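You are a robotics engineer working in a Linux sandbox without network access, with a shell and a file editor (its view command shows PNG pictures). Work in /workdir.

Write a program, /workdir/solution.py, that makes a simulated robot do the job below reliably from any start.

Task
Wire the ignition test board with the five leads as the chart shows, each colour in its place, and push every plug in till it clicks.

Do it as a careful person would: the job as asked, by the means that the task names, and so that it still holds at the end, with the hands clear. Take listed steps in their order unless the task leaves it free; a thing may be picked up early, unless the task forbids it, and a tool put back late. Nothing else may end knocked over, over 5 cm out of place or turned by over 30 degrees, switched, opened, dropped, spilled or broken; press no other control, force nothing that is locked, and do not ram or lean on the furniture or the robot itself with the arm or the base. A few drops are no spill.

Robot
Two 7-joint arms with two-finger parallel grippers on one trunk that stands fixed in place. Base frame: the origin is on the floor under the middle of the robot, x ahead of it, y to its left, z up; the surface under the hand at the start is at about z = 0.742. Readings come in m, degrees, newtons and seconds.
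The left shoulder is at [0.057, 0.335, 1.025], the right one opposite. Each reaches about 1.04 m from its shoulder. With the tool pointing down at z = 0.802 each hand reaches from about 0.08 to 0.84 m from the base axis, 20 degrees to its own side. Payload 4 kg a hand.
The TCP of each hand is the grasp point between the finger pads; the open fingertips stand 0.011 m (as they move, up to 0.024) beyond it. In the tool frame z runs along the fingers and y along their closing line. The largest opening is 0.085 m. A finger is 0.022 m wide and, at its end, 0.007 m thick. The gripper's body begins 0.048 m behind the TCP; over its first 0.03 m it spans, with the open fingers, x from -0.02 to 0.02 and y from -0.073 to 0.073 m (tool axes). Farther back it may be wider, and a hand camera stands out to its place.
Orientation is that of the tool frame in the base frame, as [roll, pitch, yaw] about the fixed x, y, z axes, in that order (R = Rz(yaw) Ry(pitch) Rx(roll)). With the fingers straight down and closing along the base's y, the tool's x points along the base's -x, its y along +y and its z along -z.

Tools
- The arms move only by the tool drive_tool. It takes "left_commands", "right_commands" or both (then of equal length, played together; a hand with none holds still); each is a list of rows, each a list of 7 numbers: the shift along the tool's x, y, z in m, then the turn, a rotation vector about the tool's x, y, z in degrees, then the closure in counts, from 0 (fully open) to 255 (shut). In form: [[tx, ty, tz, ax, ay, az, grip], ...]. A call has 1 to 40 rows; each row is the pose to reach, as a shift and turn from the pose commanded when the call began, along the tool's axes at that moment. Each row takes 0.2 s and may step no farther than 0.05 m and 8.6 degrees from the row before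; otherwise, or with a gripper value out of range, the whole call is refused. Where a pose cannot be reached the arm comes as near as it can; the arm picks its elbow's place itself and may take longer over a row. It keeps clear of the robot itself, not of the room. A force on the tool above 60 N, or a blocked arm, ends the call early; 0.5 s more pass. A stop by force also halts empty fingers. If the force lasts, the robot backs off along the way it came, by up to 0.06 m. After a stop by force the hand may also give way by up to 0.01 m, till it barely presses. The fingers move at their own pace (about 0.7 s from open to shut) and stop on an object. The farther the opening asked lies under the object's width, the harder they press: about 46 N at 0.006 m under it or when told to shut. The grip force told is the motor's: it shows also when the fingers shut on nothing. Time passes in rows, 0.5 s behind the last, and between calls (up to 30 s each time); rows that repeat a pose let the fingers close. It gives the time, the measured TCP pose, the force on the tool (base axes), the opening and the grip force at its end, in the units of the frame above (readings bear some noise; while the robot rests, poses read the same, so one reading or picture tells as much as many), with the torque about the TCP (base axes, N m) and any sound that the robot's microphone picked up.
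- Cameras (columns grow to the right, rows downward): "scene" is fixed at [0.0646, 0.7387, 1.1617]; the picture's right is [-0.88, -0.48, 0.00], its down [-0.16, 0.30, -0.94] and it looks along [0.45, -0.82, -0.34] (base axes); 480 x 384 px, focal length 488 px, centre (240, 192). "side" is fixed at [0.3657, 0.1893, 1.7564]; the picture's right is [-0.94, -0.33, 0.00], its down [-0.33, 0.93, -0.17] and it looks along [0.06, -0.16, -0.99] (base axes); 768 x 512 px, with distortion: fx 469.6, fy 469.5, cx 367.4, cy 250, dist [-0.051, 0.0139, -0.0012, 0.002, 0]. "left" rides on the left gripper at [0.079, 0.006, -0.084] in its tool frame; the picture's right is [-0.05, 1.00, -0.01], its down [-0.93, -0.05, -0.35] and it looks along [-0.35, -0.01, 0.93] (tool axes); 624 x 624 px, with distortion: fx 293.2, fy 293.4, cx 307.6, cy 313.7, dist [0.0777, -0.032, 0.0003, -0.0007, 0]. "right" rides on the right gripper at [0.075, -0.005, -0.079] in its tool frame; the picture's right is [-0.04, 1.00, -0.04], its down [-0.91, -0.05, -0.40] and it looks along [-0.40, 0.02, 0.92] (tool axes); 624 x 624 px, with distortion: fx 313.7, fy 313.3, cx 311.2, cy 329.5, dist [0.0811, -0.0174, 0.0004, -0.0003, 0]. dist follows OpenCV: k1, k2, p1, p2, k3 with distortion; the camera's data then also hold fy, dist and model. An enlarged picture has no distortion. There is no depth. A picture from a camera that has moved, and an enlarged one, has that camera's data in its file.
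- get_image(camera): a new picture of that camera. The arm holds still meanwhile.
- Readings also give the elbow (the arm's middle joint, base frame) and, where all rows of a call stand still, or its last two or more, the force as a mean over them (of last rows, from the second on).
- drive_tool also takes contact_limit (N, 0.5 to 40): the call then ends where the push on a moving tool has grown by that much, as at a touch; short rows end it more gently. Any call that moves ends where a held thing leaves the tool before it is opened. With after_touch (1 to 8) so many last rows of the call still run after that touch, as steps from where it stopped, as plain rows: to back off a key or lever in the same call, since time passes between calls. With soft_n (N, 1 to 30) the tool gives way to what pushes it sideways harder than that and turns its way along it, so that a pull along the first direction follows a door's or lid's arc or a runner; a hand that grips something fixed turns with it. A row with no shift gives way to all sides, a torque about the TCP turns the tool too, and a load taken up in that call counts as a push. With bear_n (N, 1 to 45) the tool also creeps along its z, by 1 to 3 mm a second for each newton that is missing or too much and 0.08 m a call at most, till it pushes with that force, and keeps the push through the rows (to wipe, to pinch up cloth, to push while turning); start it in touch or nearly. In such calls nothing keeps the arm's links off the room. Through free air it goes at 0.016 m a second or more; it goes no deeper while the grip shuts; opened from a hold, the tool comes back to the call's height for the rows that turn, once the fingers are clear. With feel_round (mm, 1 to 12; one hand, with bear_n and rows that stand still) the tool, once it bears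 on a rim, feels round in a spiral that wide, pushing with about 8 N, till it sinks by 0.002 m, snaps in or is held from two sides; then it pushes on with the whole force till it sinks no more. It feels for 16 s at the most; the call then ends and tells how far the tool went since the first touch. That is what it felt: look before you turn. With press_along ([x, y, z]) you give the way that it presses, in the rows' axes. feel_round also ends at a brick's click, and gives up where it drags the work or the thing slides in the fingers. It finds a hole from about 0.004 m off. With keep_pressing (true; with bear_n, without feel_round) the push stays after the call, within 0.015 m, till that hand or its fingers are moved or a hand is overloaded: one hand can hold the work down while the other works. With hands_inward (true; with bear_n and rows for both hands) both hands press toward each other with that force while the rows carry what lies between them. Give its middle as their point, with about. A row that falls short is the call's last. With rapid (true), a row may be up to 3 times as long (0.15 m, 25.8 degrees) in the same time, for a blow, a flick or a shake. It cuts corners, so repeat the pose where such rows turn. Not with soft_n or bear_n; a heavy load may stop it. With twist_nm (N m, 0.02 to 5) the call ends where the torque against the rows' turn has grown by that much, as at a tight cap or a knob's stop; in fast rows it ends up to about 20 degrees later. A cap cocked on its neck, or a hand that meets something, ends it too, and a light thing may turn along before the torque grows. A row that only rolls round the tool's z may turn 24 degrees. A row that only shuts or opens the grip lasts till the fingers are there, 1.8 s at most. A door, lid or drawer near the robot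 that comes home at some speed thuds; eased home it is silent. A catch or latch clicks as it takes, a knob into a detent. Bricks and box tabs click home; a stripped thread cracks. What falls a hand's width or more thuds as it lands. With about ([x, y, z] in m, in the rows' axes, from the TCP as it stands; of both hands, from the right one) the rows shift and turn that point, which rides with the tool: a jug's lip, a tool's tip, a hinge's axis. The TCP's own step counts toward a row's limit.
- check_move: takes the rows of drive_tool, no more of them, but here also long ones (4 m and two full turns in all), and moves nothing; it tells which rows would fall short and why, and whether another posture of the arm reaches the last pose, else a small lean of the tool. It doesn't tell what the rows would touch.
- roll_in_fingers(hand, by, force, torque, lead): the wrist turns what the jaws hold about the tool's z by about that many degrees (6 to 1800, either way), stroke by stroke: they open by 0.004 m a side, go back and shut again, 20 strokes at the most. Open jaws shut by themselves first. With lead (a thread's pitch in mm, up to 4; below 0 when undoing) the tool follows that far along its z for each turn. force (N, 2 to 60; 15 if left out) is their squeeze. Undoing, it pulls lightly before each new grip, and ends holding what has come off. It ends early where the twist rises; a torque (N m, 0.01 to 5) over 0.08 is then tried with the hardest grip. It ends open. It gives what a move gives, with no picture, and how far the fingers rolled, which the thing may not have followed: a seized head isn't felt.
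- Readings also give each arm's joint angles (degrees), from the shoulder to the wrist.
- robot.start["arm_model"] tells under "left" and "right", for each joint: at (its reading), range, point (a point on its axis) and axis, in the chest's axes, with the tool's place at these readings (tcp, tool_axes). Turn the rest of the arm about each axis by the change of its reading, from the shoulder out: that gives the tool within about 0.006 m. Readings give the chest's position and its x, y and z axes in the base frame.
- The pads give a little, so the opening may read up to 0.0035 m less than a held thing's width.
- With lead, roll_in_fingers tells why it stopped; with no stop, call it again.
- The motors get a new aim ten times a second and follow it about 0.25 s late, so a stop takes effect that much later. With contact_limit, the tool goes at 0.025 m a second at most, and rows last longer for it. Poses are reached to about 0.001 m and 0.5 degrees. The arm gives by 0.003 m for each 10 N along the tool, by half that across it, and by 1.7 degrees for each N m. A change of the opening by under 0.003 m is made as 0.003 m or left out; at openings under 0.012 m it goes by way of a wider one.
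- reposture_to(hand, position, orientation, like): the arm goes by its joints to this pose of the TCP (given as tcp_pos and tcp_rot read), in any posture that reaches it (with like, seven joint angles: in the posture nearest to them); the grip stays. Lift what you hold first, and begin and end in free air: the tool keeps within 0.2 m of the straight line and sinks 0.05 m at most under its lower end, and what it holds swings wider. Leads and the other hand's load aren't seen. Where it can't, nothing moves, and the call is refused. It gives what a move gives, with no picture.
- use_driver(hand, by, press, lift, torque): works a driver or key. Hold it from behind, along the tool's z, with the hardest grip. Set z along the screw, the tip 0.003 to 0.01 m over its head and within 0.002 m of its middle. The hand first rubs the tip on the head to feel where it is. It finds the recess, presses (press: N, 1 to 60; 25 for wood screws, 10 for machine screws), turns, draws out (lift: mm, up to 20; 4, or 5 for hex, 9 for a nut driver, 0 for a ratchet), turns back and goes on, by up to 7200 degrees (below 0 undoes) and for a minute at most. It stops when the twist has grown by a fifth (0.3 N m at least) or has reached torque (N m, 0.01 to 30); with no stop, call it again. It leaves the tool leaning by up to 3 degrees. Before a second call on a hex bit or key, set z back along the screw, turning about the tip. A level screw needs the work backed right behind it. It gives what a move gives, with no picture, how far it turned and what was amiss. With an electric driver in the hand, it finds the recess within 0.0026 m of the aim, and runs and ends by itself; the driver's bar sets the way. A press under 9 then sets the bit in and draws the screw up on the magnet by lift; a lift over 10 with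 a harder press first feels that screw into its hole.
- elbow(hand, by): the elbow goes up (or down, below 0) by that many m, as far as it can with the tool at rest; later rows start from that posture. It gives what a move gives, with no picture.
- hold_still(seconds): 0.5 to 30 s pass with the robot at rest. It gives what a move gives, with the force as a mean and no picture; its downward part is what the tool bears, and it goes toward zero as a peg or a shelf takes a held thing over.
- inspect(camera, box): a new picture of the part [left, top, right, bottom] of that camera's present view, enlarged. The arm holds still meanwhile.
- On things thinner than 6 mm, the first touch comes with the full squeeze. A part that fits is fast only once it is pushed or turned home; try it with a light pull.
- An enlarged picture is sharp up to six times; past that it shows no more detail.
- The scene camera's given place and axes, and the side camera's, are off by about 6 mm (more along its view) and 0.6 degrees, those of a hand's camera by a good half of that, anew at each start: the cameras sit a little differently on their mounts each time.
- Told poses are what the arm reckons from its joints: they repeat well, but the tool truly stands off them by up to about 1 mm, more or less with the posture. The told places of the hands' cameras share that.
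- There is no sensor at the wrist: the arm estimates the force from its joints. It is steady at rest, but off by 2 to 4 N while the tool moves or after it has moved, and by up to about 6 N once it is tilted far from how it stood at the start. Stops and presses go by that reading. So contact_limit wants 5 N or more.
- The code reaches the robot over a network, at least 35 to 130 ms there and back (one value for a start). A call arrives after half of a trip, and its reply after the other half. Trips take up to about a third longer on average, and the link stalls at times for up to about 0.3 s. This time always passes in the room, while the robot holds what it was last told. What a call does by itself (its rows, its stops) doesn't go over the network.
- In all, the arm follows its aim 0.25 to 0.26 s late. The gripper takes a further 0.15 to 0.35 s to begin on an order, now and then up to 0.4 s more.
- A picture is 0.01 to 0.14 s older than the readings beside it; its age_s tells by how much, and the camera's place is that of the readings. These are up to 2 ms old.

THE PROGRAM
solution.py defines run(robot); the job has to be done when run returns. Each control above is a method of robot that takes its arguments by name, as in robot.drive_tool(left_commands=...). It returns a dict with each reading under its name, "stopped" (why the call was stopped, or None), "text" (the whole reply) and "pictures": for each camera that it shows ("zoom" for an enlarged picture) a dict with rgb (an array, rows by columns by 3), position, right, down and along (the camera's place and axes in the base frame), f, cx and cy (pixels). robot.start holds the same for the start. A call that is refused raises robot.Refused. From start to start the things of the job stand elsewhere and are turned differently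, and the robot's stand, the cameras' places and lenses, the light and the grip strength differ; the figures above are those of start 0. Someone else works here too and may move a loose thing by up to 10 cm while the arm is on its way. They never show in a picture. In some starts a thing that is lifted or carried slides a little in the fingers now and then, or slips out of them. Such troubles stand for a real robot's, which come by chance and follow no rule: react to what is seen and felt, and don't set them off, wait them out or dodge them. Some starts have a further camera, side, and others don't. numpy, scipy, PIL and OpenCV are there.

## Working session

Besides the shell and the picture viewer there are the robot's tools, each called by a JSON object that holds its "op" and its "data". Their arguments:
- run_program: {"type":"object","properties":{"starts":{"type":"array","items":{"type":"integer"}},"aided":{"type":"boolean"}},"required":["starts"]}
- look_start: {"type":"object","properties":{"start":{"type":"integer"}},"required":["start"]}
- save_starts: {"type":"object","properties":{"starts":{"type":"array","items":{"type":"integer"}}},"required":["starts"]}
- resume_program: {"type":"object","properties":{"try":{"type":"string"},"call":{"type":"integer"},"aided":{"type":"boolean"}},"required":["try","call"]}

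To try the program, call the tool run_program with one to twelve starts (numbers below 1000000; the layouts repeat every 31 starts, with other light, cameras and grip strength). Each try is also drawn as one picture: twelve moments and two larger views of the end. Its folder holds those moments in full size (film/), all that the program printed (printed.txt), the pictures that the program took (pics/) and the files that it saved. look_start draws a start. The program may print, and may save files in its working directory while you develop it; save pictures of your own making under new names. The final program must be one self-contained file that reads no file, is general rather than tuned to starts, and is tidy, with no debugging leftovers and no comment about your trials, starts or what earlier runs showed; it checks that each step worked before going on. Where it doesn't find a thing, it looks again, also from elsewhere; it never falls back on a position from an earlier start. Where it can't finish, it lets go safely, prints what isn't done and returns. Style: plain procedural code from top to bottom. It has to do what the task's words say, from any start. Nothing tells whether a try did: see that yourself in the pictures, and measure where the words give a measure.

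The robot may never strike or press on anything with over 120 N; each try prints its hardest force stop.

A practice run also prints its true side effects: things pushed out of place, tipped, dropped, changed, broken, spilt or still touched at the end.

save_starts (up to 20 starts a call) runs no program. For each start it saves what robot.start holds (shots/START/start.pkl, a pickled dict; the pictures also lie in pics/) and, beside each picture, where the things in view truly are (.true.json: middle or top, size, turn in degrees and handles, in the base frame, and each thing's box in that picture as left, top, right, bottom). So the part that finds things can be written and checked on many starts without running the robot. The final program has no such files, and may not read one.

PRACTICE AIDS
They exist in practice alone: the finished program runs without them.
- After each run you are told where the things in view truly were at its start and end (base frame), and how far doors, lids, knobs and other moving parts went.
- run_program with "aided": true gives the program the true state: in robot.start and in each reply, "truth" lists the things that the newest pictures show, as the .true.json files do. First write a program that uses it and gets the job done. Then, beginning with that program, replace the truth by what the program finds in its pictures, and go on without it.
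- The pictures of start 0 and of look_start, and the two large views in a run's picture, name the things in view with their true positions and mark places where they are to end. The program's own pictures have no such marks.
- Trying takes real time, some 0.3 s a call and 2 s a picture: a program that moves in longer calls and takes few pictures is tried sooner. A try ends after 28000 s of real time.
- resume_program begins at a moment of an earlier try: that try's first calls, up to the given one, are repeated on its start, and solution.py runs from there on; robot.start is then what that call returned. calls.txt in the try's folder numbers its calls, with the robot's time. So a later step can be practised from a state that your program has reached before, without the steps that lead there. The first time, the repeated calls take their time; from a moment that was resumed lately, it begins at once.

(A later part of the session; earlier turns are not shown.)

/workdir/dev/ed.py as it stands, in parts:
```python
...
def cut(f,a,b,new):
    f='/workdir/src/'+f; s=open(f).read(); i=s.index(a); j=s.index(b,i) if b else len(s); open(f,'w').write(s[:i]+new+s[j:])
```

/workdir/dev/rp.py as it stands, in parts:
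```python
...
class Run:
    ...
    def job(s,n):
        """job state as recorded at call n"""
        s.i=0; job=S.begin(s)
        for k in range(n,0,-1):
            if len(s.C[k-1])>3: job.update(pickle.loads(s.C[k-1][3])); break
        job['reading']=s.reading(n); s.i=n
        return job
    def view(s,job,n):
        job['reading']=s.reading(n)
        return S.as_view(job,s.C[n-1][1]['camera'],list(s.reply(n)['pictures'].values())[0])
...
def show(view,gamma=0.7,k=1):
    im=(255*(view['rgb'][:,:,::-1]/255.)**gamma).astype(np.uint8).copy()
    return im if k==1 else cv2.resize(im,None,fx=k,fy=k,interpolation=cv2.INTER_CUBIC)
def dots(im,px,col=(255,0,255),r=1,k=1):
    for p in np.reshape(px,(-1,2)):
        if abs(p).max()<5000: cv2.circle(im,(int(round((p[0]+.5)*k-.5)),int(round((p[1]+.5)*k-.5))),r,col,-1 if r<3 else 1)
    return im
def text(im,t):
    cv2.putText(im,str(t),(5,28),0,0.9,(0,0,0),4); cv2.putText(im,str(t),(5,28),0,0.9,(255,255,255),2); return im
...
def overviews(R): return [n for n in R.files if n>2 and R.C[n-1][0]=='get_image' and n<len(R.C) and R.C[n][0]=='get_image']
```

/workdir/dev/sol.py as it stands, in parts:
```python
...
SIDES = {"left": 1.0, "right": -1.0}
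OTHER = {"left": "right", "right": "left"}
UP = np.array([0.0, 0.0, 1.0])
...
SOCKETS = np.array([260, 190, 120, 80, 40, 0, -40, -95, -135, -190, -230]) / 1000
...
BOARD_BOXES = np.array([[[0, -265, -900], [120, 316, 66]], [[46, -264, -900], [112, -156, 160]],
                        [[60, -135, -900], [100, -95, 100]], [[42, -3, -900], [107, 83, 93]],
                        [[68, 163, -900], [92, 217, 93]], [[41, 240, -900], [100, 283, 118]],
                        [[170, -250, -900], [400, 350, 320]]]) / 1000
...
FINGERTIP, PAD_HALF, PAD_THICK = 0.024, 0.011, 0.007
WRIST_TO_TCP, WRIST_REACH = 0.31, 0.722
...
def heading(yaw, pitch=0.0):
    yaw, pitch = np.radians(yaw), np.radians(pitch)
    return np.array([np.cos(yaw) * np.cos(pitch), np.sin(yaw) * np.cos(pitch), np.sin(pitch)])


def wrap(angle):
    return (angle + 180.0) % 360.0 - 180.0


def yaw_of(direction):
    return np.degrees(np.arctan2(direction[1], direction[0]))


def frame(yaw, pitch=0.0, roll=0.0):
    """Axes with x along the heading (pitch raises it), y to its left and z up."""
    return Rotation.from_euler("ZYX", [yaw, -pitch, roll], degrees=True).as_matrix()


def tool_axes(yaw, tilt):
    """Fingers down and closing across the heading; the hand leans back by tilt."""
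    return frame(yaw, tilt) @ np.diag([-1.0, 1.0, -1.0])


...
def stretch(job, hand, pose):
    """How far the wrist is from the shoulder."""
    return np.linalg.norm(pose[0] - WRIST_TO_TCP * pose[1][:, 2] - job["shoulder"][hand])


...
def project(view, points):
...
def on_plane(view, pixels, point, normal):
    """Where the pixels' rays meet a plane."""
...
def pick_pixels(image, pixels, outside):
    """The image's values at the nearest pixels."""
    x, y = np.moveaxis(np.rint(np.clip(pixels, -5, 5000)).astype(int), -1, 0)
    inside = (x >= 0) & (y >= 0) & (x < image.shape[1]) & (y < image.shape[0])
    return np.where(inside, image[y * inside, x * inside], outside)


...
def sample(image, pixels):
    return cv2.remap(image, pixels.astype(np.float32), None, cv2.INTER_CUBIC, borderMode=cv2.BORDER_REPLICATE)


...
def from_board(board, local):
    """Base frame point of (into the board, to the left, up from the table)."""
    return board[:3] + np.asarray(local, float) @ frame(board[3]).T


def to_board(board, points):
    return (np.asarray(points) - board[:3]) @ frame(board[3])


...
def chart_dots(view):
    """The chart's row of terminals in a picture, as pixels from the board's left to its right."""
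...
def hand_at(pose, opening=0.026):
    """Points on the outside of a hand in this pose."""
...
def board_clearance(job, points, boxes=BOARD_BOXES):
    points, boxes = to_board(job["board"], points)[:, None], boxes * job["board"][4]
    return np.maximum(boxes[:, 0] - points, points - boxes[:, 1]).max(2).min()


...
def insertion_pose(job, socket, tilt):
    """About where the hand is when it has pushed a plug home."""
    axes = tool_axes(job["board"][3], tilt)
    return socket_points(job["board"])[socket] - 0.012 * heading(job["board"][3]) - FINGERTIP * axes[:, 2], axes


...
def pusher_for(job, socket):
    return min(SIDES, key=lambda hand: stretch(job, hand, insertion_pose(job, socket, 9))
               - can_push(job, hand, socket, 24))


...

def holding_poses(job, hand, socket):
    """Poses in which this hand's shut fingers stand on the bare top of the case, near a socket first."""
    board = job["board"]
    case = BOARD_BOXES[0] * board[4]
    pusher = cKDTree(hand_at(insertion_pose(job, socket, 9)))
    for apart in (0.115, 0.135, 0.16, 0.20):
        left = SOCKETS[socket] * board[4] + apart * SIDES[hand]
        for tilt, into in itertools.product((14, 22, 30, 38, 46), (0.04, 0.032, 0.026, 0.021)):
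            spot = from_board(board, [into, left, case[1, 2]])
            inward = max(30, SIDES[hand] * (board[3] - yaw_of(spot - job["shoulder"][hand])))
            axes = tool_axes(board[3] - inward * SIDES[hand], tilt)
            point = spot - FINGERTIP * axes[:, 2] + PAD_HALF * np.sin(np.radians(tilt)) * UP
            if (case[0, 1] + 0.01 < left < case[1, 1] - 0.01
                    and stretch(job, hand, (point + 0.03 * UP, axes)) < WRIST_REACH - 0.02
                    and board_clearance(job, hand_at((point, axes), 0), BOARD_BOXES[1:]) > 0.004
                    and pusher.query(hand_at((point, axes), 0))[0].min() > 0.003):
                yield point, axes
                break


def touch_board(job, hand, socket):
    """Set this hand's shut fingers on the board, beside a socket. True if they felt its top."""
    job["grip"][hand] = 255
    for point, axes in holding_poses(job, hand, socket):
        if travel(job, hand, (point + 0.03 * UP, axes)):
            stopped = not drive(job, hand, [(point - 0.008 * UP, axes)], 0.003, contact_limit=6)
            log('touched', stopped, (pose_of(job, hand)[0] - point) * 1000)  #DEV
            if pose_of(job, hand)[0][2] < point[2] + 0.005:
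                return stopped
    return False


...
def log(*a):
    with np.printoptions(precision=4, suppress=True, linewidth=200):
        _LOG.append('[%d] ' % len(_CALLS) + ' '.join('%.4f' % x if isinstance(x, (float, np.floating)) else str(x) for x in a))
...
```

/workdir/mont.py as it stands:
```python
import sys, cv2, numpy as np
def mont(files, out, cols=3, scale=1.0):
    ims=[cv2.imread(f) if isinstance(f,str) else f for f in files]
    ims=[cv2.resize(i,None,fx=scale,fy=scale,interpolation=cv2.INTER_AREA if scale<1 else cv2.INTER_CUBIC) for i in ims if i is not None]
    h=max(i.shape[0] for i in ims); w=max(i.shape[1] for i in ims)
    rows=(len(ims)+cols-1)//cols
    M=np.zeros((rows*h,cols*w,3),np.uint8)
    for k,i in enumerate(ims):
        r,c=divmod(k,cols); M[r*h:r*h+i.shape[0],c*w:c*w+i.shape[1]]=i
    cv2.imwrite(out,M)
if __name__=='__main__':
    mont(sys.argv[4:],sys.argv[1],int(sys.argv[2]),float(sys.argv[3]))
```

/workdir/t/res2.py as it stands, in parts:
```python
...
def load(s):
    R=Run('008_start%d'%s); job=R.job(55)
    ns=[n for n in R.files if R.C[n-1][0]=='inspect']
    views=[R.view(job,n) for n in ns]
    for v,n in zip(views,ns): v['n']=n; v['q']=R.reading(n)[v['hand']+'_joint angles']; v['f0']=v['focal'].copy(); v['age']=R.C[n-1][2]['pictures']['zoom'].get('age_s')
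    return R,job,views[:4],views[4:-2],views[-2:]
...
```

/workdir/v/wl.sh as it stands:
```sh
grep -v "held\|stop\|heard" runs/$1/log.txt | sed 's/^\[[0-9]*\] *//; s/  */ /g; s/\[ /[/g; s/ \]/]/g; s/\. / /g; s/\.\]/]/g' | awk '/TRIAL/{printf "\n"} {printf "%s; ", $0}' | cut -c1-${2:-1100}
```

```bash
cd /workdir && bash v/wl.sh 030_start2; ls runs/030_start2/pics | tail
```

```text
resumed (171.5, (0.6017, -0.0409, 0.8292), (0.4986, -0.2296, 0.789)) 171.6000 [0.6019, -0.0408, 0.8293] [0.4986, -0.2296, 0.789]; 
TRIAL 0 0; start [-2.9 -0.2 0.3] [0 0 0] ; in [-1.4 0.4 0.3] [-1 -1 0] ; in [0.7 -0.2 0.3] [-0 -2 -0] ; in [2.2 -0.3 0.2] [-4 -2 -2] ; in [2.8 -0.3 0.1] [-7 -3 -2] ; pull [0.2 -0.4 0.3] [1 -2 -0] ; pull [-5 0.3 0.4] [1 -2 -2] ; 
TRIAL 3 0; start [-3.2 -0.2 0.4] [0 0 0] ; in [-1.9 0.4 0.3] [1 -0 1] ; in [-0.1 -0 0.3] [-0 -1 0] ; in [1.9 -0.1 0.2] [0 -1 0] ; in [2.7 0 0.2] [-3 -0 1] ; in [3.1 -0 0.2] [-5 -1 2] ; in [3.2 0.1 0.1] [-8 -0 3] ; pull [2.9 0.1 0.1] [-2 0 1] ; pull [-0.8 -0.1 0.4] [0 -2 -1] ; pull [-6.1 -0.1 -0.2] [1 -0 1] ; 
TRIAL -3 0; start [-2.9 0.1 0.3] [0 0 0] ; in [-2.1 -0.4 0.2] [-1 -1 0] ; in [0.3 0 -0.1] [-1 -2 -2] ; in [2.1 0 0.2] [-3 -1 -1] ; in [2.7 -0 0.2] [-5 0 -1] ; in [3.3 -0.1 0.2] [-9 -1 1] ; pull [2.4 -0 0.1] [-2 -3 -1] ; pull [-3 0.3 0.6] [1 1 -2] ; 
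TRIAL 0 2.5000; start [-3.4 0.3 0.1] [0 0 0] ; in [-1.2 -0.1 0.2] [-1 0 1] ; in [1.3 0.5 0.3] [-0 1 -1] ; in [2.3 -0 0.1] [-3 1 1] ; in [3 0 -0] [-5 0 1] ; in [3.5 -0 -0.1] [-8 0 3] ; pull [2.3 -0.1 0.2] [-1 -0 0] ; pull [-3.1 -0.1 0.4] [2 -1 0] ; 
TRIAL 0 -2.5000; start [-3.1 -0.1 0.1] [0 0 0] ; in [-1.6 0.4 0.6] [0 1 1] ; in [0.7 0.1 0.4] [-0 2 3] ; in [2.1 0.1 0.3] [-2 3 2] ; in [2.6 0.1 0.2] [-5 4 2] ; in [3.2 0.1 0] [-8 3 3] ; pull [2 0.1 0.2] [-2 1 1] ; pull [-3.1 -0 0.7] [1 1 -1] ; 
TRIAL 6 0; start [-2.7 -0.1 0.2] [0 0 0] ; in [-0.7 -0.3 0.2] [-1 1 -0] ; in [0.5 0.1 -0.1] [-2 1 0] ; in [0.6 0 -0.1] [-4 2 1] ; in [1.5 0 1.1] [-7 0 2] ; pull [0.7 0.3 0.1] [-1 1 -0] ; pull [-4.2 0.1 -0.4] [2 1 0] ; 
TRIAL -6 0; start [-2.1 0.1 0.8] [0 0 0] ; in [-1.5 -0.4 0.5] [0 1 -1] ; in [0.7 0.2 0.2] [1 0 -1] ; in [1.7 -0.1 0.7] [-2 1 1] ; in [1.6 -0 0.8] [-5 0 3] ; in [1.6 -0 0.7] [-9 1 4] ; pull [1.6 -0.1 0.8] [-2 0 1] ; pull [-2.6 -0.8 0.5] [-2 -0 -2] ; 
TRIAL 0 0; start [-2.3 -0.6 0.7] [0 0 0] ; in [-1.1 -0.7 -0.7] [1 0 0] ; in [1.4 -0.1 0.5] [-2 -1 -2] ; in [1.7 -0.2 0.7] [-5 -0 0] ; in [1.7 -0.2 0.7] [-8 -1 1] ; pull [0.3 -1.1 0.8] [-1 -0 -3] ; pull [-4.9 -0.5 1] [0 -1 0] ; cpu 0.9848; 
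111_zoom.json
111_zoom.png
119_zoom.json
119_zoom.png
125_zoom.json
125_zoom.png
208_zoom.json
208_zoom.png
214_zoom.json
214_zoom.png
```

```bash
cd /workdir && python3 - <<'E'
import cv2,numpy as np
ims=[cv2.imread('runs/030_start2/pics/%d_zoom.png'%n) for n in (111,119,125,208)]
ims=[(255*(cv2.resize(i,(560,560))/255.)**0.7).astype(np.uint8) for i in ims]
cv2.imwrite('v/a.png',np.vstack([np.hstack(ims[:2]),np.hstack(ims[2:])]))
E
```

```text
(no output)
```

View /workdir/v/a.png

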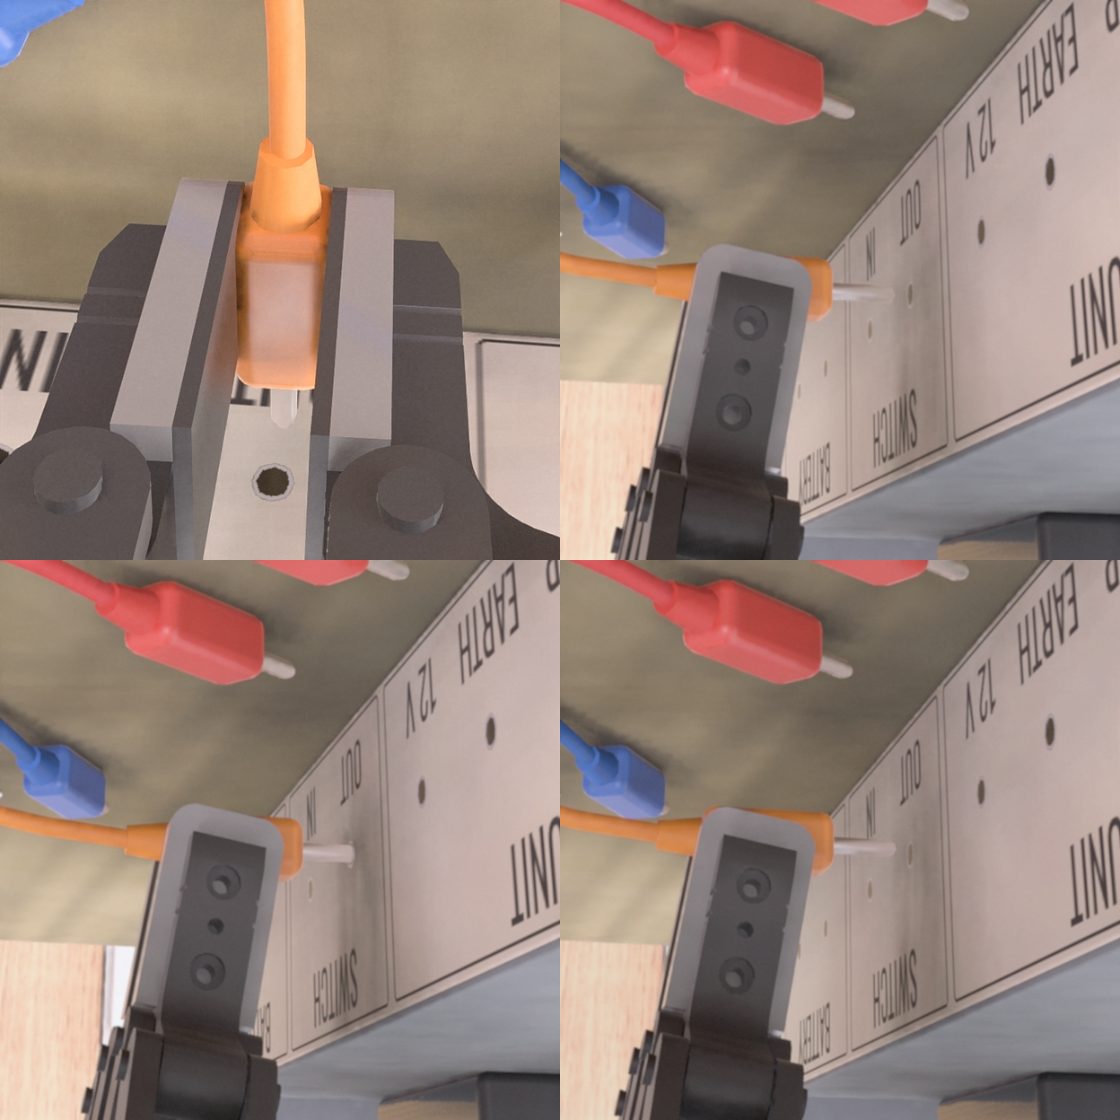

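```bash
cd /workdir && cat > v/snap2.py <<'E'
import sys,re,glob
rows={}
for d in sorted(glob.glob('runs/02[0-8]_start*')):
    try: L=open(d+'/log.txt').read().split('\n')
    except: continue
    cur=None
    for l in L:
        if 'TAKE' in l: sock=l.split()[-2]; h=l.split()[-1][0]; cur=None
        m=re.match(r'\[(\d+)\] entered (\S+)',l)
        if m and cur is None: cur=[d[5:8]+'_'+d.split('start')[1]+h,'%.1f'%(float(m[2])*1000),'']; rows.setdefault(int(sock),[]).append(cur)
        m=re.match(r'\[(\d+)\] push (\S+) \[\s*(\S+)\s+(\S+)\s+([-\d.]+)',l)
        if m and cur and not cur[2].endswith('*'): cur[2]='%.0f'%-float(m[3])
        if 'snap' in l and cur: cur[2]+='*'
for k in sorted(rows): print(k,' | '.join(' '.join(c) for c in rows[k]))
E
python3 v/snap2.py
```

```text
0 021_7l 4.6 44 | 021_8l 4.3 27* | 026_1l 6.3 12* | 026_2l 3.7 19* | 026_3l 3.7 23* | 026_4l 0.9 26* | 026_7l 4.2 26* | 026_8l 5.5 20* | 028_2l 7.1 8* | 028_4l 3.4 28* | 028_9l 5.2 20*
1 021_7l 4.3 22* | 021_8l 3.9 19* | 026_1l 5.8 15* | 026_2l 1.6 21* | 026_3l 5.0 18* | 026_4l 4.7 17* | 026_7l 3.7 22* | 026_8l 4.6 22* | 028_2l 2.1 23* | 028_4l 2.9 28* | 028_9l 3.8 19
2 021_7l 3.7 20* | 021_8l 4.7 20* | 026_1l 6.5 25* | 026_2l 6.3 10* | 026_3l 4.0 17* | 026_4l 4.5 19* | 026_7l 3.4 23* | 026_8l 4.3 22* | 028_2l 2.4 20* | 028_4l 5.0 17* | 028_9l 3.5 30*
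3 021_7l 3.9 28* | 021_8l 4.5 34* | 025_1l 6.5  | 026_1l 7.0 18* | 026_2r 7.0 9* | 026_3r 4.8 21* | 026_4l 4.5 24* | 026_7l 3.0 32* | 026_8l 4.8 27* | 028_2r 6.7 8* | 028_4l 5.2 17* | 028_9r 5.2 10*
5 021_7l 3.2 25* | 021_8l 4.7 21* | 026_1l 6.3 14* | 026_2r 7.0 9* | 026_3r 6.3 12* | 026_4l 5.0 27* | 026_7l 3.8 28* | 026_8l 5.2 23* | 028_2r 6.5 9* | 028_4l 4.3 25* | 028_9r 3.9 27*
6 021_7r 5.1 26* | 021_8r 4.7 18* | 026_1r 5.3 16* | 026_3r 4.2 19* | 026_4r 3.9 27* | 026_7r 5.1 25* | 026_8r 3.9 24* | 028_2r 5.2 22* | 028_4r 3.9 27*
7 021_7r 4.1 21* | 021_8r 4.2 30* | 025_2r 4.5  | 025_3r 3.8  | 025_4r 4.2  | 025_7r 4.5  | 026_1r 6.3 3* | 026_2r 0.6 29* | 026_3r 5.7 14* | 026_4r 4.6 20* | 026_7r 5.3 20* | 026_8r 4.2 17* | 028_2r 3.0 30* | 028_4r 4.8 20* | 028_9r 4.3 19*
8 021_7r 7.4 0 | 021_7r 5.5 14* | 021_8r 4.5 18 | 025_8r 4.3  | 026_1r 6.5 9* | 026_2r 6.9 8* | 026_3r 6.9 12* | 026_4r 4.9 22* | 026_7r 5.4 18* | 026_8r 1.3 22* | 028_2r 6.8 9* | 028_4r 4.6 17* | 028_9r 4.4 22*
9 021_7r 4.9 30* | 021_8r 4.3 14 | 026_1r 6.9 8* | 026_3r 4.4 22* | 026_4r 5.9 17* | 026_7r -2.5 30* | 026_8r 4.8 22* | 028_2r 4.1 22* | 028_9r 4.4 18*
10 021_7r 4.7 26* | 021_8r 4.9 18* | 026_1r 7.5 6* | 026_2r 0.2 24* | 026_3r 1.4 15* | 026_4r -0.7 24* | 026_7r 4.6 23* | 026_8r 4.3 21* | 028_2r 6.6 13* | 028_4r 4.4 22* | 028_9r 3.6 19*
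```

```bash
cd /workdir && cat dev/ed.py && grep -h "\] board" runs/0{1,2}*/log.txt 2>/dev/null | awk '{print $0}' | sed 's/.*board//' | sort -u | awk 'NR%3==0' | head -40; ls shots; ls t
```

```text
def sub(f,a,b,n=1):
    f='/workdir/src/'+f; s=open(f).read(); assert a in s,(f,a); open(f,'w').write(s.replace(a,b,n))
def cut(f,a,b,new):
    f='/workdir/src/'+f; s=open(f).read(); i=s.index(a); j=s.index(b,i) if b else len(s); open(f,'w').write(s[:i]+new+s[j:])
 [ 0.5551 -0.1495  0.7418 -7.6175  0.9308] err 0.2839 31
 [ 0.5558 -0.0646  0.7493 -7.1822  0.969 ] err 0.1463 36
 [ 0.5614 -0.0637  0.7493 -8.3191  0.969 ] err 0.2393 14
 [ 0.5733 -0.0697  0.7491 -2.0679  0.9706] err 0.1541 18
 [ 0.5783 -0.2511  0.7354 -0.9289  0.9259] err 0.2187 21
 [ 0.582  -0.2504  0.7354 -5.2664  0.9259] err 0.2460 11
 [ 0.5894 -0.0739  0.7491  2.8504  0.9706] err 0.1373 17
 [ 0.6051 -0.0765  0.7491  7.468   0.9706] err 0.1632 6
 [ 0.6105 -0.0773  0.7491  8.9865  0.9706] err 0.1192 6
 [ 0.7055 -0.0064  0.7324 22.0307  0.975 ] err 0.4362 18
 [ 0.7166  0.0011  0.7324 17.5327  0.975 ] err 0.4520 8
 [0.6024 0.0165 0.7324 4.4742 0.975 ] err 0.5809 34
 [0.6291 0.0528 0.7475 7.4129 1.0688] err 0.2526 34
 [0.6453 0.0122 0.7457 4.2838 1.0154] err 0.3385 36
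0
1
10
11
12
13
14
15
2
3
4
5
6
7
8
9
hang.py
keep.py
lim.py
pad.pkl
padfit.py
padfit2.py
pads.py
res.py
res2.py
wig.py
wig2.py
wig3.py
wig4.py
wig5.py
wig6.py
wig7.py
wig8.py
wig_head.py
x.py
```

```bash
cd /workdir && python3 - <<'E'
import sys; sys.path.insert(0,'dev')
from ed import *
cut('60_insert.py','def holding_poses','def touch_board','''def holding_poses(job, hand, socket):
    """Poses in which this hand's shut fingers stand on the bare top of the case, behind a socket first."""
    board = job["board"]
    case = BOARD_BOXES[0] * board[4]
    pusher = cKDTree(hand_at(insertion_pose(job, socket, 3)))
    lefts = np.arange(case[0, 1] + 0.015, case[1, 1] - 0.015, 0.006)
    tried = [9]
    for left in sorted(lefts, key=lambda left: abs(left - SOCKETS[socket] * board[4] - 0.02 * SIDES[hand]))[:60]:
        for tilt, into, turn in itertools.product((22, 30, 38, 46), (0.09, 0.065, 0.04, 0.026), (45, 30, 65)):
            if np.abs(np.subtract(tried, left)).min() < 0.03:
                break
            axes = tool_axes(board[3] - turn * SIDES[hand], tilt)
            point = from_board(board, [into, left, case[1, 2] + PAD_HALF * np.sin(np.radians(tilt))])
            point -= FINGERTIP * axes[:, 2]
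            outside = hand_at((point, axes), 0)
            if (stretch(job, hand, (point + 0.03 * UP, axes)) < WRIST_REACH - 0.025
                    and board_clearance(job, outside, BOARD_BOXES[1:]) > 0.006
                    and pusher.query(outside - 0.01 * heading(board[3]))[0].min() > 0.025):
                tried.append(left)
                yield point, axes


''')
E
cat src/*.py dev/wrap.py > dev/sol.py; cat > v/hp.py <<'E'
import sys,json,glob,time; sys.path.insert(0,'dev')
from rp import *
R=Run('028_start2'); job=R.job(60)
for s in range(16):
    t=[x for f in glob.glob('shots/%d/pics/*.true.json'%s) for x in (lambda j: j if isinstance(j,list) else j.get('things',j.get('truth')))(json.load(open(f))) if 'board' in x['name']][0]
    size=max(t['size'])/0.581 if max(t['size'])<0.7 else 1; yaw=S.wrap(t['yaw']+90); yaw=(yaw+90)%180-90
    c=np.array(t['centre']); o=c-S.frame(yaw)@np.array([0.060,0.0255,0.0795])*size
    job['board']=np.r_[o,yaw,size]; out=[]; t0=time.time()
    for k in (0,1,2,3,5,6,7,8,9,10):
        for h in S.SIDES:
            if h==S.pusher_for(job,k):
                hp=S.OTHER[h]; p=next(S.holding_poses(job,hp,k),None)
                if p is None: out.append('%d%s NONE'%(k,h[0])); continue
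                l=S.to_board(job['board'],p[0]+0.024*p[1][:,2])
                out.append('%d%s %.0f/%.0f/%.0f/%.0f'%(k,h[0],(l[1]-S.SOCKETS[k]*size)*1000*S.SIDES[hp],l[0]*1000,abs(S.yaw_of(-p[1][:,0])-yaw),np.degrees(np.arcsin(-p[1][2,0]))))
    print(s,np.round(job['board'],2),' '.join(out),'%.1f'%(time.time()-t0))
E
python3 v/hp.py
```

```text
0 [  0.6   -0.01   0.74 -13.     1.01] 0l 94/40/65/46 1l 203/26/45/22 2l 133/26/45/30 3l 98/26/65/38 5l 132/26/30/46 6r 130/26/45/46 7r 186/26/30/22 8r 106/26/65/30 9r 95/26/65/46 10r 94/26/65/46 5.9Traceback (most recent call last):
  File "/workdir/v/hp.py", line 5, in <module>
    t=[x for f in glob.glob('shots/%d/pics/*.true.json'%s) for x in (lambda j: j if isinstance(j,list) else j.get('things',j.get('truth')))(json.load(open(f))) if 'board' in x['name']][0]
      ~~~~~~~~~~~~~~~~~~~~~~~~~~~~~~~~~~~~~~~~~~~~~~~~~~~~~~~~~~~~~~~~~~~~~~~~~~~~~~~~~~~~~~~~~~~~~~~~~~~~~~~~~~~~~~~~~~~~~~~~~~~~~~~~~~~~~~~~~~~~~~~~~~~~~~~~~~~~~~~~~~~~~~~~~~~~~~~~~~^^^
IndexError: list index out of range
```

```bash
cd /workdir && python3 - <<'E'
import sys; sys.path.insert(0,'dev')
from ed import *
cut('60_insert.py','def holding_poses','def touch_board','''def holding_poses(job, hand, socket):
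    """Poses in which this hand's shut fingers stand on the bare top of the case, behind a socket first."""
    board = job["board"]
    case = BOARD_BOXES[0] * board[4]
    pusher = cKDTree(hand_at(insertion_pose(job, socket, 3)))
    stances = []
    for tilt, turn in itertools.product((14, 22, 30, 38, 46), (45, 65, 85, 30)):
        axes = tool_axes(board[3] - turn * SIDES[hand], tilt)
        tcp = PAD_HALF * np.sin(np.radians(tilt)) * UP - FINGERTIP * axes[:, 2]
        stances.append((tcp, axes, hand_at((tcp, axes), 0)))
    lefts = np.arange(case[0, 1] + 0.015, case[1, 1] - 0.015, 0.007)
    tried = []
    for left in sorted(lefts, key=lambda left: abs(left - SOCKETS[socket] * board[4] - 0.02 * SIDES[hand])):
        if any(abs(left - other) < 0.03 for other in tried) or len(tried) > 5:
            continue
        for (tcp, axes, outside), into in itertools.product(stances, (0.095, 0.08, 0.06, 0.04, 0.026)):
            spot = from_board(board, [into, left, case[1, 2]])
            if (stretch(job, hand, (spot + tcp + 0.03 * UP, axes)) < WRIST_REACH - 0.025
                    and board_clearance(job, spot + outside, BOARD_BOXES[1:]) > 0.005
                    and pusher.query(spot + outside - 0.01 * heading(board[3]))[0].min() > 0.015):
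                tried.append(left)
                yield spot + tcp, axes
                break


''')
E
cat src/*.py dev/wrap.py > dev/sol.py; python3 - <<'E'
import json,glob
for s in range(16):
    o=[]
    for f in glob.glob('/workdir/shots/%d/pics/*.true.json'%s):
        j=json.load(open(f)); j=j if isinstance(j,list) else j.get('things',j.get('truth'))
        o+=[(x['centre'],x['yaw'],x['size']) for x in j if 'board' in x['name']]
    print(s,o[:1])
E
for d in runs/02[168]*; do echo $d $(grep -m1 "\] board" $d/log.txt); done
```

```text
0 [([0.664, -0.002, 0.823], -103.0, [0.585, 0.121, 0.16])]
1 []
2 []
3 []
4 []
5 []
6 []
7 []
8 [([0.617, -0.048, 0.826], -97.0, [0.562, 0.116, 0.154])]
9 []
10 [([0.661, 0.008, 0.818], -82.0, [0.62, 0.128, 0.17])]
11 [([0.627, -0.032, 0.821], -102.0, [0.571, 0.118, 0.157])]
12 [([0.639, -0.02, 0.814], -98.0, [0.543, 0.112, 0.149])]
13 [([0.726, -0.027, 0.817], -104.0, [0.543, 0.112, 0.149])]
14 []
15 [([0.734, 0.0, 0.807], -78.0, [0.537, 0.111, 0.147])]
runs/021_start7 [31] board [0.6024 0.0165 0.7324 4.4742 0.975 ] err 0.5809 34
runs/021_start8 [31] board [ 0.5561 -0.0646 0.7491 -7.2978 0.9706] err 0.1618 33
runs/026_start1 [31] board [0.629 0.0526 0.748 7.4357 1.0672] err 0.3049 34
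runs/026_start2 [31] board [ 0.5556 -0.1496 0.7417 -7.5047 0.9309] err 0.3132 32
runs/026_start3 [31] board [ 0.6064 -0.1903 0.7483 -4.4165 0.975 ] err 0.2043 30
runs/026_start4 [31] board [0.6452 0.012 0.7458 4.3621 1.0155] err 0.2311 34
runs/026_start7 [31] board [0.6023 0.0169 0.7325 4.595 0.9739] err 0.5478 35
runs/026_start8 [31] board [ 0.5558 -0.0646 0.7493 -7.1822 0.969 ] err 0.1463 36
runs/028_start2 [31] board [ 0.5551 -0.1495 0.7418 -7.6175 0.9308] err 0.2839 31
runs/028_start4 [31] board [0.6453 0.0118 0.7463 4.3124 1.0142] err 0.4885 35
runs/028_start9 [42] board [ 0.5781 -0.2495 0.7354 -3.5519 0.9259] err 0.2655 36
```

```bash
cd /workdir && cat > v/hp.py <<'E'
import sys,json,glob,time; sys.path.insert(0,'dev')
from rp import *
R=Run('028_start2'); job=R.job(60)
B=[[0.6024,0.0165,0.7324,4.47,0.975],[0.5561,-0.0646,0.7491,-7.3,0.9706],[0.629,0.0526,0.748,7.4,1.0672],[0.5556,-0.1496,0.7417,-7.5,0.9309],[0.6064,-0.1903,0.7483,-4.4,0.975],[0.6452,0.012,0.7458,4.36,1.0155],[0.5781,-0.2495,0.7354,-3.55,0.9259],[0.7055,-0.0064,0.7324,22,0.975],[0.667,-0.036,0.742,-14,0.93],[0.685,-0.034,0.734,12,0.92],[0.60,-0.014,0.742,-13,1.0]]
for b in B:
    job['board']=np.array(b); out=[]; t0=time.time(); yaw,size=b[3:]
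    for k in (0,1,2,3,5,6,7,8,9,10):
        for h in S.SIDES:
            if h==S.pusher_for(job,k):
                hp=S.OTHER[h]; p=next(S.holding_poses(job,hp,k),None)
                if p is None: out.append('%d%s NONE'%(k,h[0])); continue
                l=S.to_board(job['board'],p[0]+0.024*p[1][:,2])
                out.append('%d%s %.0f/%.0f/%.0f/%.0f'%(k,h[0],(l[1]-S.SOCKETS[k]*size)*1000*S.SIDES[hp],l[0]*1000,abs(S.yaw_of(-p[1][:,0])-yaw),np.degrees(np.arcsin(-p[1][2,0]))))
    print(np.round(job['board'],2),' '.join(out),'%.1f'%(time.time()-t0))
E
python3 v/hp.py
```

```text
[0.6  0.02 0.73 4.47 0.98] 0l 77/40/85/30 1l 72/80/85/30 2l 122/26/30/46 3l 90/26/65/46 5l 110/26/30/46 6r 125/26/30/46 7r 178/26/30/14 8r 70/80/85/30 9r 82/26/85/30 10r 79/26/65/46 4.3
[ 0.56 -0.06  0.75 -7.3   0.97] 0l 82/40/85/30 1l 70/80/85/30 2l 128/26/45/22 3l 96/26/65/30 5r 94/26/65/30 6r 126/26/45/38 7r 179/26/30/14 8r 71/80/85/30 9r 82/26/85/30 10r 79/26/65/46 4.4
[0.63 0.05 0.75 7.4  1.07] 0l 83/40/65/38 1l 86/26/85/30 2l 130/26/30/38 3l 94/26/45/46 5l 114/26/30/46 6l 113/26/30/46 7r 58/95/85/22 8r 65/95/85/30 9r 82/40/85/30 10r 83/26/85/30 3.2
[ 0.56 -0.15  0.74 -7.5   0.93] 0l 82/40/85/30 1l 59/80/85/38 2r 161/26/45/30 3r 79/40/85/30 5r 90/26/65/38 6r 121/26/45/38 7r 172/26/45/38 8r 69/80/85/38 9r 85/26/85/30 10r 80/26/65/46 4.0
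[ 0.61 -0.19  0.75 -4.4   0.98] 0l 77/40/85/30 1l 72/80/85/30 2r 165/26/30/22 3r 85/40/85/22 5r 93/26/65/30 6r 125/26/30/46 7r 178/26/30/14 8r 77/40/85/38 9r 82/26/65/46 10r 79/26/65/46 3.3
[0.65 0.01 0.75 4.36 1.02] 0l 84/40/65/38 1l 97/26/65/30 2l 124/26/30/46 3l 90/26/65/46 5l 114/26/30/46 6r 123/26/30/46 7r 178/26/30/38 8r 72/80/85/30 9r 79/40/85/30 10r 84/26/65/46 4.1
[ 0.58 -0.25  0.74 -3.55  0.93] 0l 79/40/85/30 1l 63/80/85/38 2r 156/26/30/46 3r 81/40/85/30 5r 92/26/85/22 6r 122/26/45/30 7r 173/26/45/14 8r 77/26/85/38 9r 79/26/65/46 10r 81/26/65/46 3.4
[ 0.71 -0.01  0.73 22.    0.98] 0l 84/40/65/38 1l 191/26/30/46 2l 122/26/30/46 3l 90/26/65/46 5r 93/26/65/30 6r 125/26/30/46 7r 178/26/30/14 8r 77/60/85/30 9r 82/26/85/30 10r 79/26/65/46 2.9
[  0.67  -0.04   0.74 -14.     0.93] 0l 81/26/85/30 1l 65/80/85/38 2l 119/26/30/46 3l 89/26/65/38 5r 91/26/65/38 6r 121/26/45/38 7r 172/26/45/38 8r 76/26/85/38 9r 85/26/65/46 10r 80/26/65/46 2.9
[ 0.68 -0.03  0.73 12.    0.92] 0l 83/40/65/46 1l 187/26/45/14 2l 122/26/45/30 3l 85/26/65/46 5r 86/26/65/38 6r 116/26/30/46 7r 167/26/30/38 8r 70/80/85/38 9r 79/26/65/46 10r 81/26/65/46 3.3
[  0.6   -0.01   0.74 -13.     1.  ] 0l 83/40/85/30 1l 62/95/85/30 2l 125/26/45/46 3l 92/26/65/30 5l 117/26/30/46 6r 119/26/30/46 7r 174/26/30/46 8r 74/80/85/30 9r 80/26/85/30 10r 85/26/65/46 4.1
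```

```bash
cd /workdir && python3 - <<'E'
import sys; sys.path.insert(0,'dev')
from rp import *
R=Run('028_start4'); job=R.job(60); print([ (n,R.C[n-1][1].get('camera')) for n in R.files if n<60])
ims=[]
for n in list(R.files)[9:17]:
    v=R.view(job,n); im=show(v)
    for b in S.BOARD_BOXES*job['board'][4]:
        b=b.copy(); b[0,2]=0.066*job['board'][4] if b[0,0]>0.01 and b[0,0]<0.15 else 0
        c=np.array([[b[i,0],b[j,1],b[k,2]] for i in (0,1) for j in (0,1) for k in (0,1)])
        for p in range(8):
            for q in (1,2,4):
                if not p&q: dots(im,S.project(v,S.from_board(job['board'],np.linspace(c[p],c[p+q],30))),r=1)
    ims.append(text(cv2.resize(im,(500,500)),n))
cv2.imwrite('v/a.png',np.vstack([np.hstack(ims[:4]),np.hstack(ims[4:8])]))
E
```

```text
[(1, 'left'), (2, 'right'), (5, 'left'), (6, 'left'), (7, 'right'), (8, 'right'), (13, 'left'), (14, 'left'), (15, 'left'), (18, 'left'), (20, 'left'), (22, 'left'), (27, 'right'), (29, 'right'), (31, 'right'), (36, 'left'), (41, 'left'), (42, 'right'), (59, 'left')]
```

View /workdir/v/a.png

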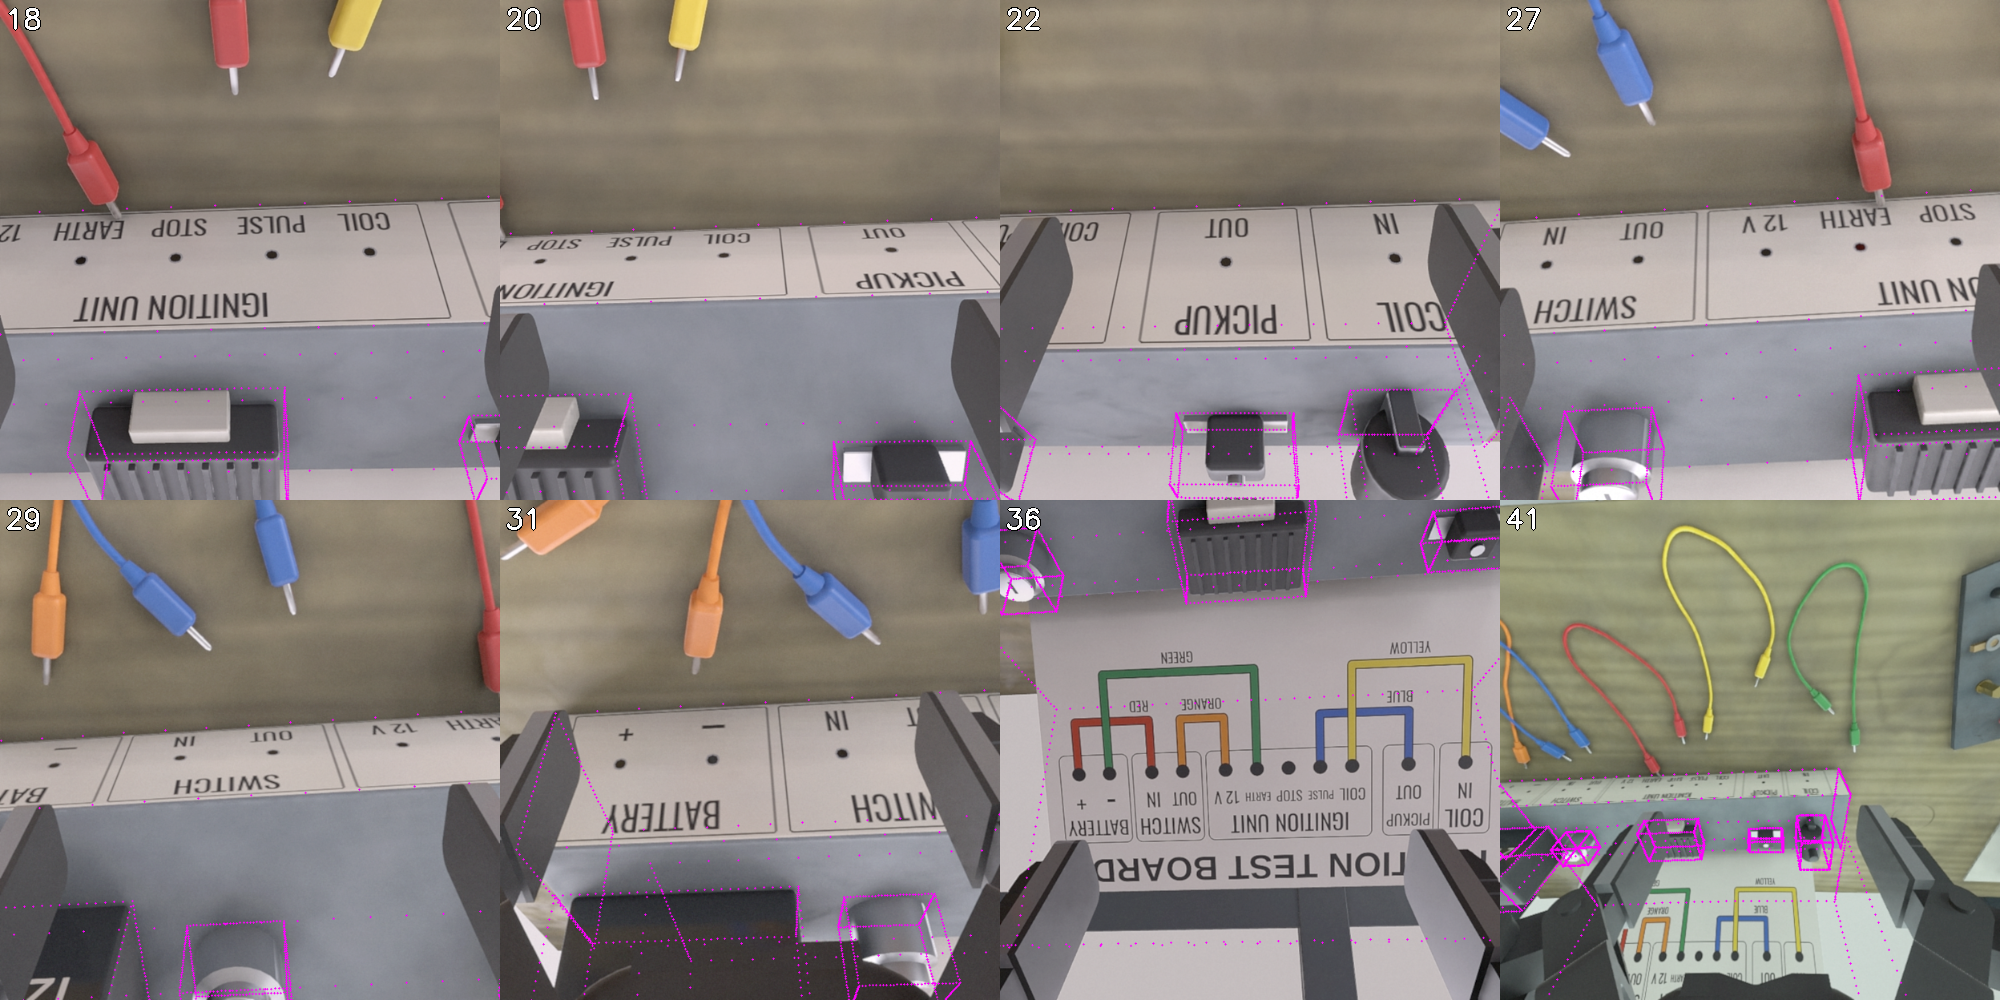

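View /workdir/runs/029_start2/film.png

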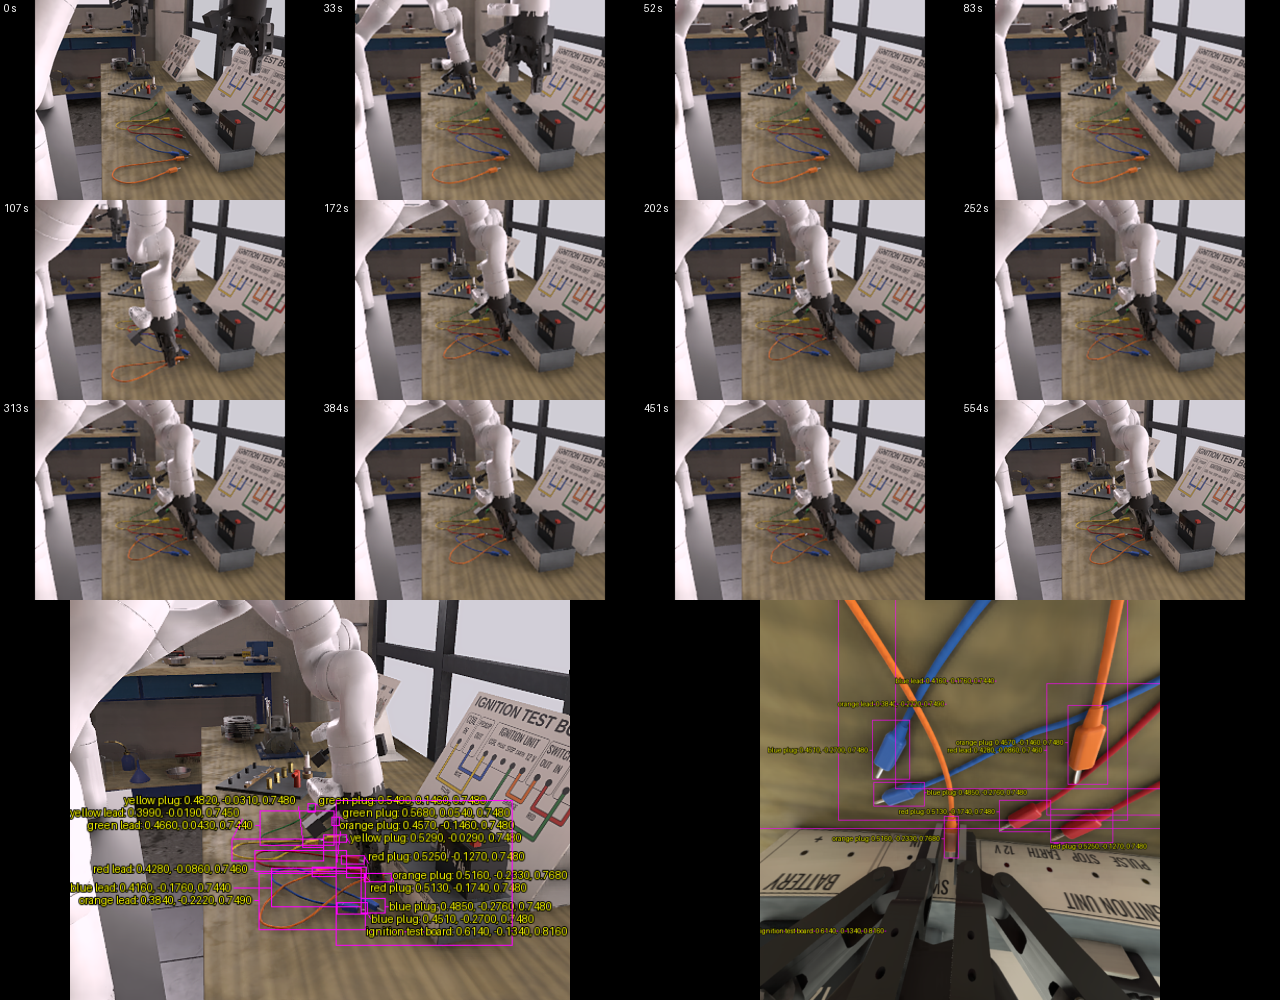

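```bash
cd /workdir && cat > v/ch.py <<'E'
import sys; sys.path.insert(0,'dev')
from rp import *
for d in ('026_start1','028_start2','026_start3','028_start4','026_start7','026_start8','028_start9'):
    R=Run(d); ov=overviews(R); job=R.job(ov[0]); B=job['board']
    for n in (ov[0],ov[-1]) if '7' in d[-1] else (ov[0],):
        vs=[R.view(job,k) for k in (n,n+1)]
        g=[cv2.GaussianBlur(v['rgb'].astype(np.float32),(0,0),1) for v in vs]; g=[x.max(2)-x.min(2) for x in g]
        best=[]
        for lean in range(0,50,3):
            for x in np.arange(0.15,0.4,0.003):
                z,y=np.mgrid[0.07:0.2:0.003,-0.2:0.25:0.003]
                P=S.from_board(B,np.stack([x+(z-0.12)*np.tan(np.radians(lean)),y,z],-1))
                a,b=[S.sample(i,S.project(v,P)).ravel() for i,v in zip(g,vs)]
                best.append((np.corrcoef(a,b)[0,1],x,lean))
        print(d,n,np.round(max(best),3),B)
E
python3 v/ch.py
```

```text
026_start1 41 [ 0.527  0.384 39.   ] [0.629  0.0526 0.748  7.4357 1.0672]
028_start2 39 [ 0.163  0.399 27.   ] [ 0.5551 -0.1495  0.7418 -7.6175  0.9308]
026_start3 39 [ 0.328  0.369 39.   ] [ 0.6064 -0.1903  0.7483 -4.4165  0.975 ]
028_start4 41 [ 0.293  0.21  33.   ] [0.6453 0.0118 0.7463 4.3124 1.0142]
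026_start7 41 [ 0.159  0.399 39.   ] [0.6023 0.0169 0.7325 4.595  0.9739]
026_start7 714 [0.147 0.15  0.   ] [0.6023 0.0169 0.7325 4.595  0.9739]
026_start8 39 [ 0.319  0.399 39.   ] [ 0.5558 -0.0646  0.7493 -7.1822  0.969 ]
028_start9 52 [ 0.499  0.372 42.   ] [ 0.5781 -0.2495  0.7354 -3.5519  0.9259]
```

```bash
cd /workdir && cat > v/ch.py <<'E'
import sys; sys.path.insert(0,'dev')
from rp import *
for d in ('026_start1','028_start2','026_start3','028_start4','026_start7','026_start8','028_start9'):
    R=Run(d); ov=overviews(R); job=R.job(ov[0]); B=job['board']
    ch=max(k for k in R.files if k<ov[0]); cv=R.view(job,ch); ds,size=S.chart_dots(cv)
    hsv=cv2.cvtColor(cv['rgb'],cv2.COLOR_RGB2HSV); m=(hsv[...,1]>110)&(hsv[...,2]>70); m[:int(ds[:,1].min()-150)]=0; m[int(ds[:,1].max()):]=0
    px=np.argwhere(m)[::5,::-1].astype(float); hue=hsv[...,0][m][::5].astype(float)
    vs=[R.view(job,k) for k in (ov[0],ov[0]+1,1,2)]; hs=[cv2.cvtColor(v['rgb'],cv2.COLOR_RGB2HSV) for v in vs]
    best=[]
    for lean in range(0,50,3):
      for yaw in (-4,0,4):
        for x in np.arange(0.15,0.4,0.003):
            P=S.on_plane(cv,px,S.from_board(B,[x,0,0.12]),S.heading(B[3]+yaw,-lean))
            sc=sum(((S.pick_pixels(h[...,1],S.project(v,P),0)>90)&(np.abs(S.pick_pixels(h[...,0],S.project(v,P),0)-hue)<8)).mean() for v,h in zip(vs,hs))
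            best.append((sc,x,lean,yaw,S.to_board(B,P)[:,2].max()))
    print(d,np.round(max(best),3),B)
E
python3 v/ch.py
```

```text
026_start1 [ 2.143  0.222 33.     0.     0.162] [0.629  0.0526 0.748  7.4357 1.0672]
028_start2 [ 2.273  0.231 30.     0.     0.166] [ 0.5551 -0.1495  0.7418 -7.6175  0.9308]
026_start3 [ 1.845  0.219 30.    -4.     0.156] [ 0.6064 -0.1903  0.7483 -4.4165  0.975 ]
028_start4 [ 1.969  0.216 30.     0.     0.168] [0.6453 0.0118 0.7463 4.3124 1.0142]
026_start7 [ 1.552  0.213 30.     0.     0.173] [0.6023 0.0169 0.7325 4.595  0.9739]
026_start8 [ 1.863  0.219 33.    -4.     0.175] [ 0.5558 -0.0646  0.7493 -7.1822  0.969 ]
028_start9 [ 2.231  0.228 27.    -4.     0.155] [ 0.5781 -0.2495  0.7354 -3.5519  0.9259]
```

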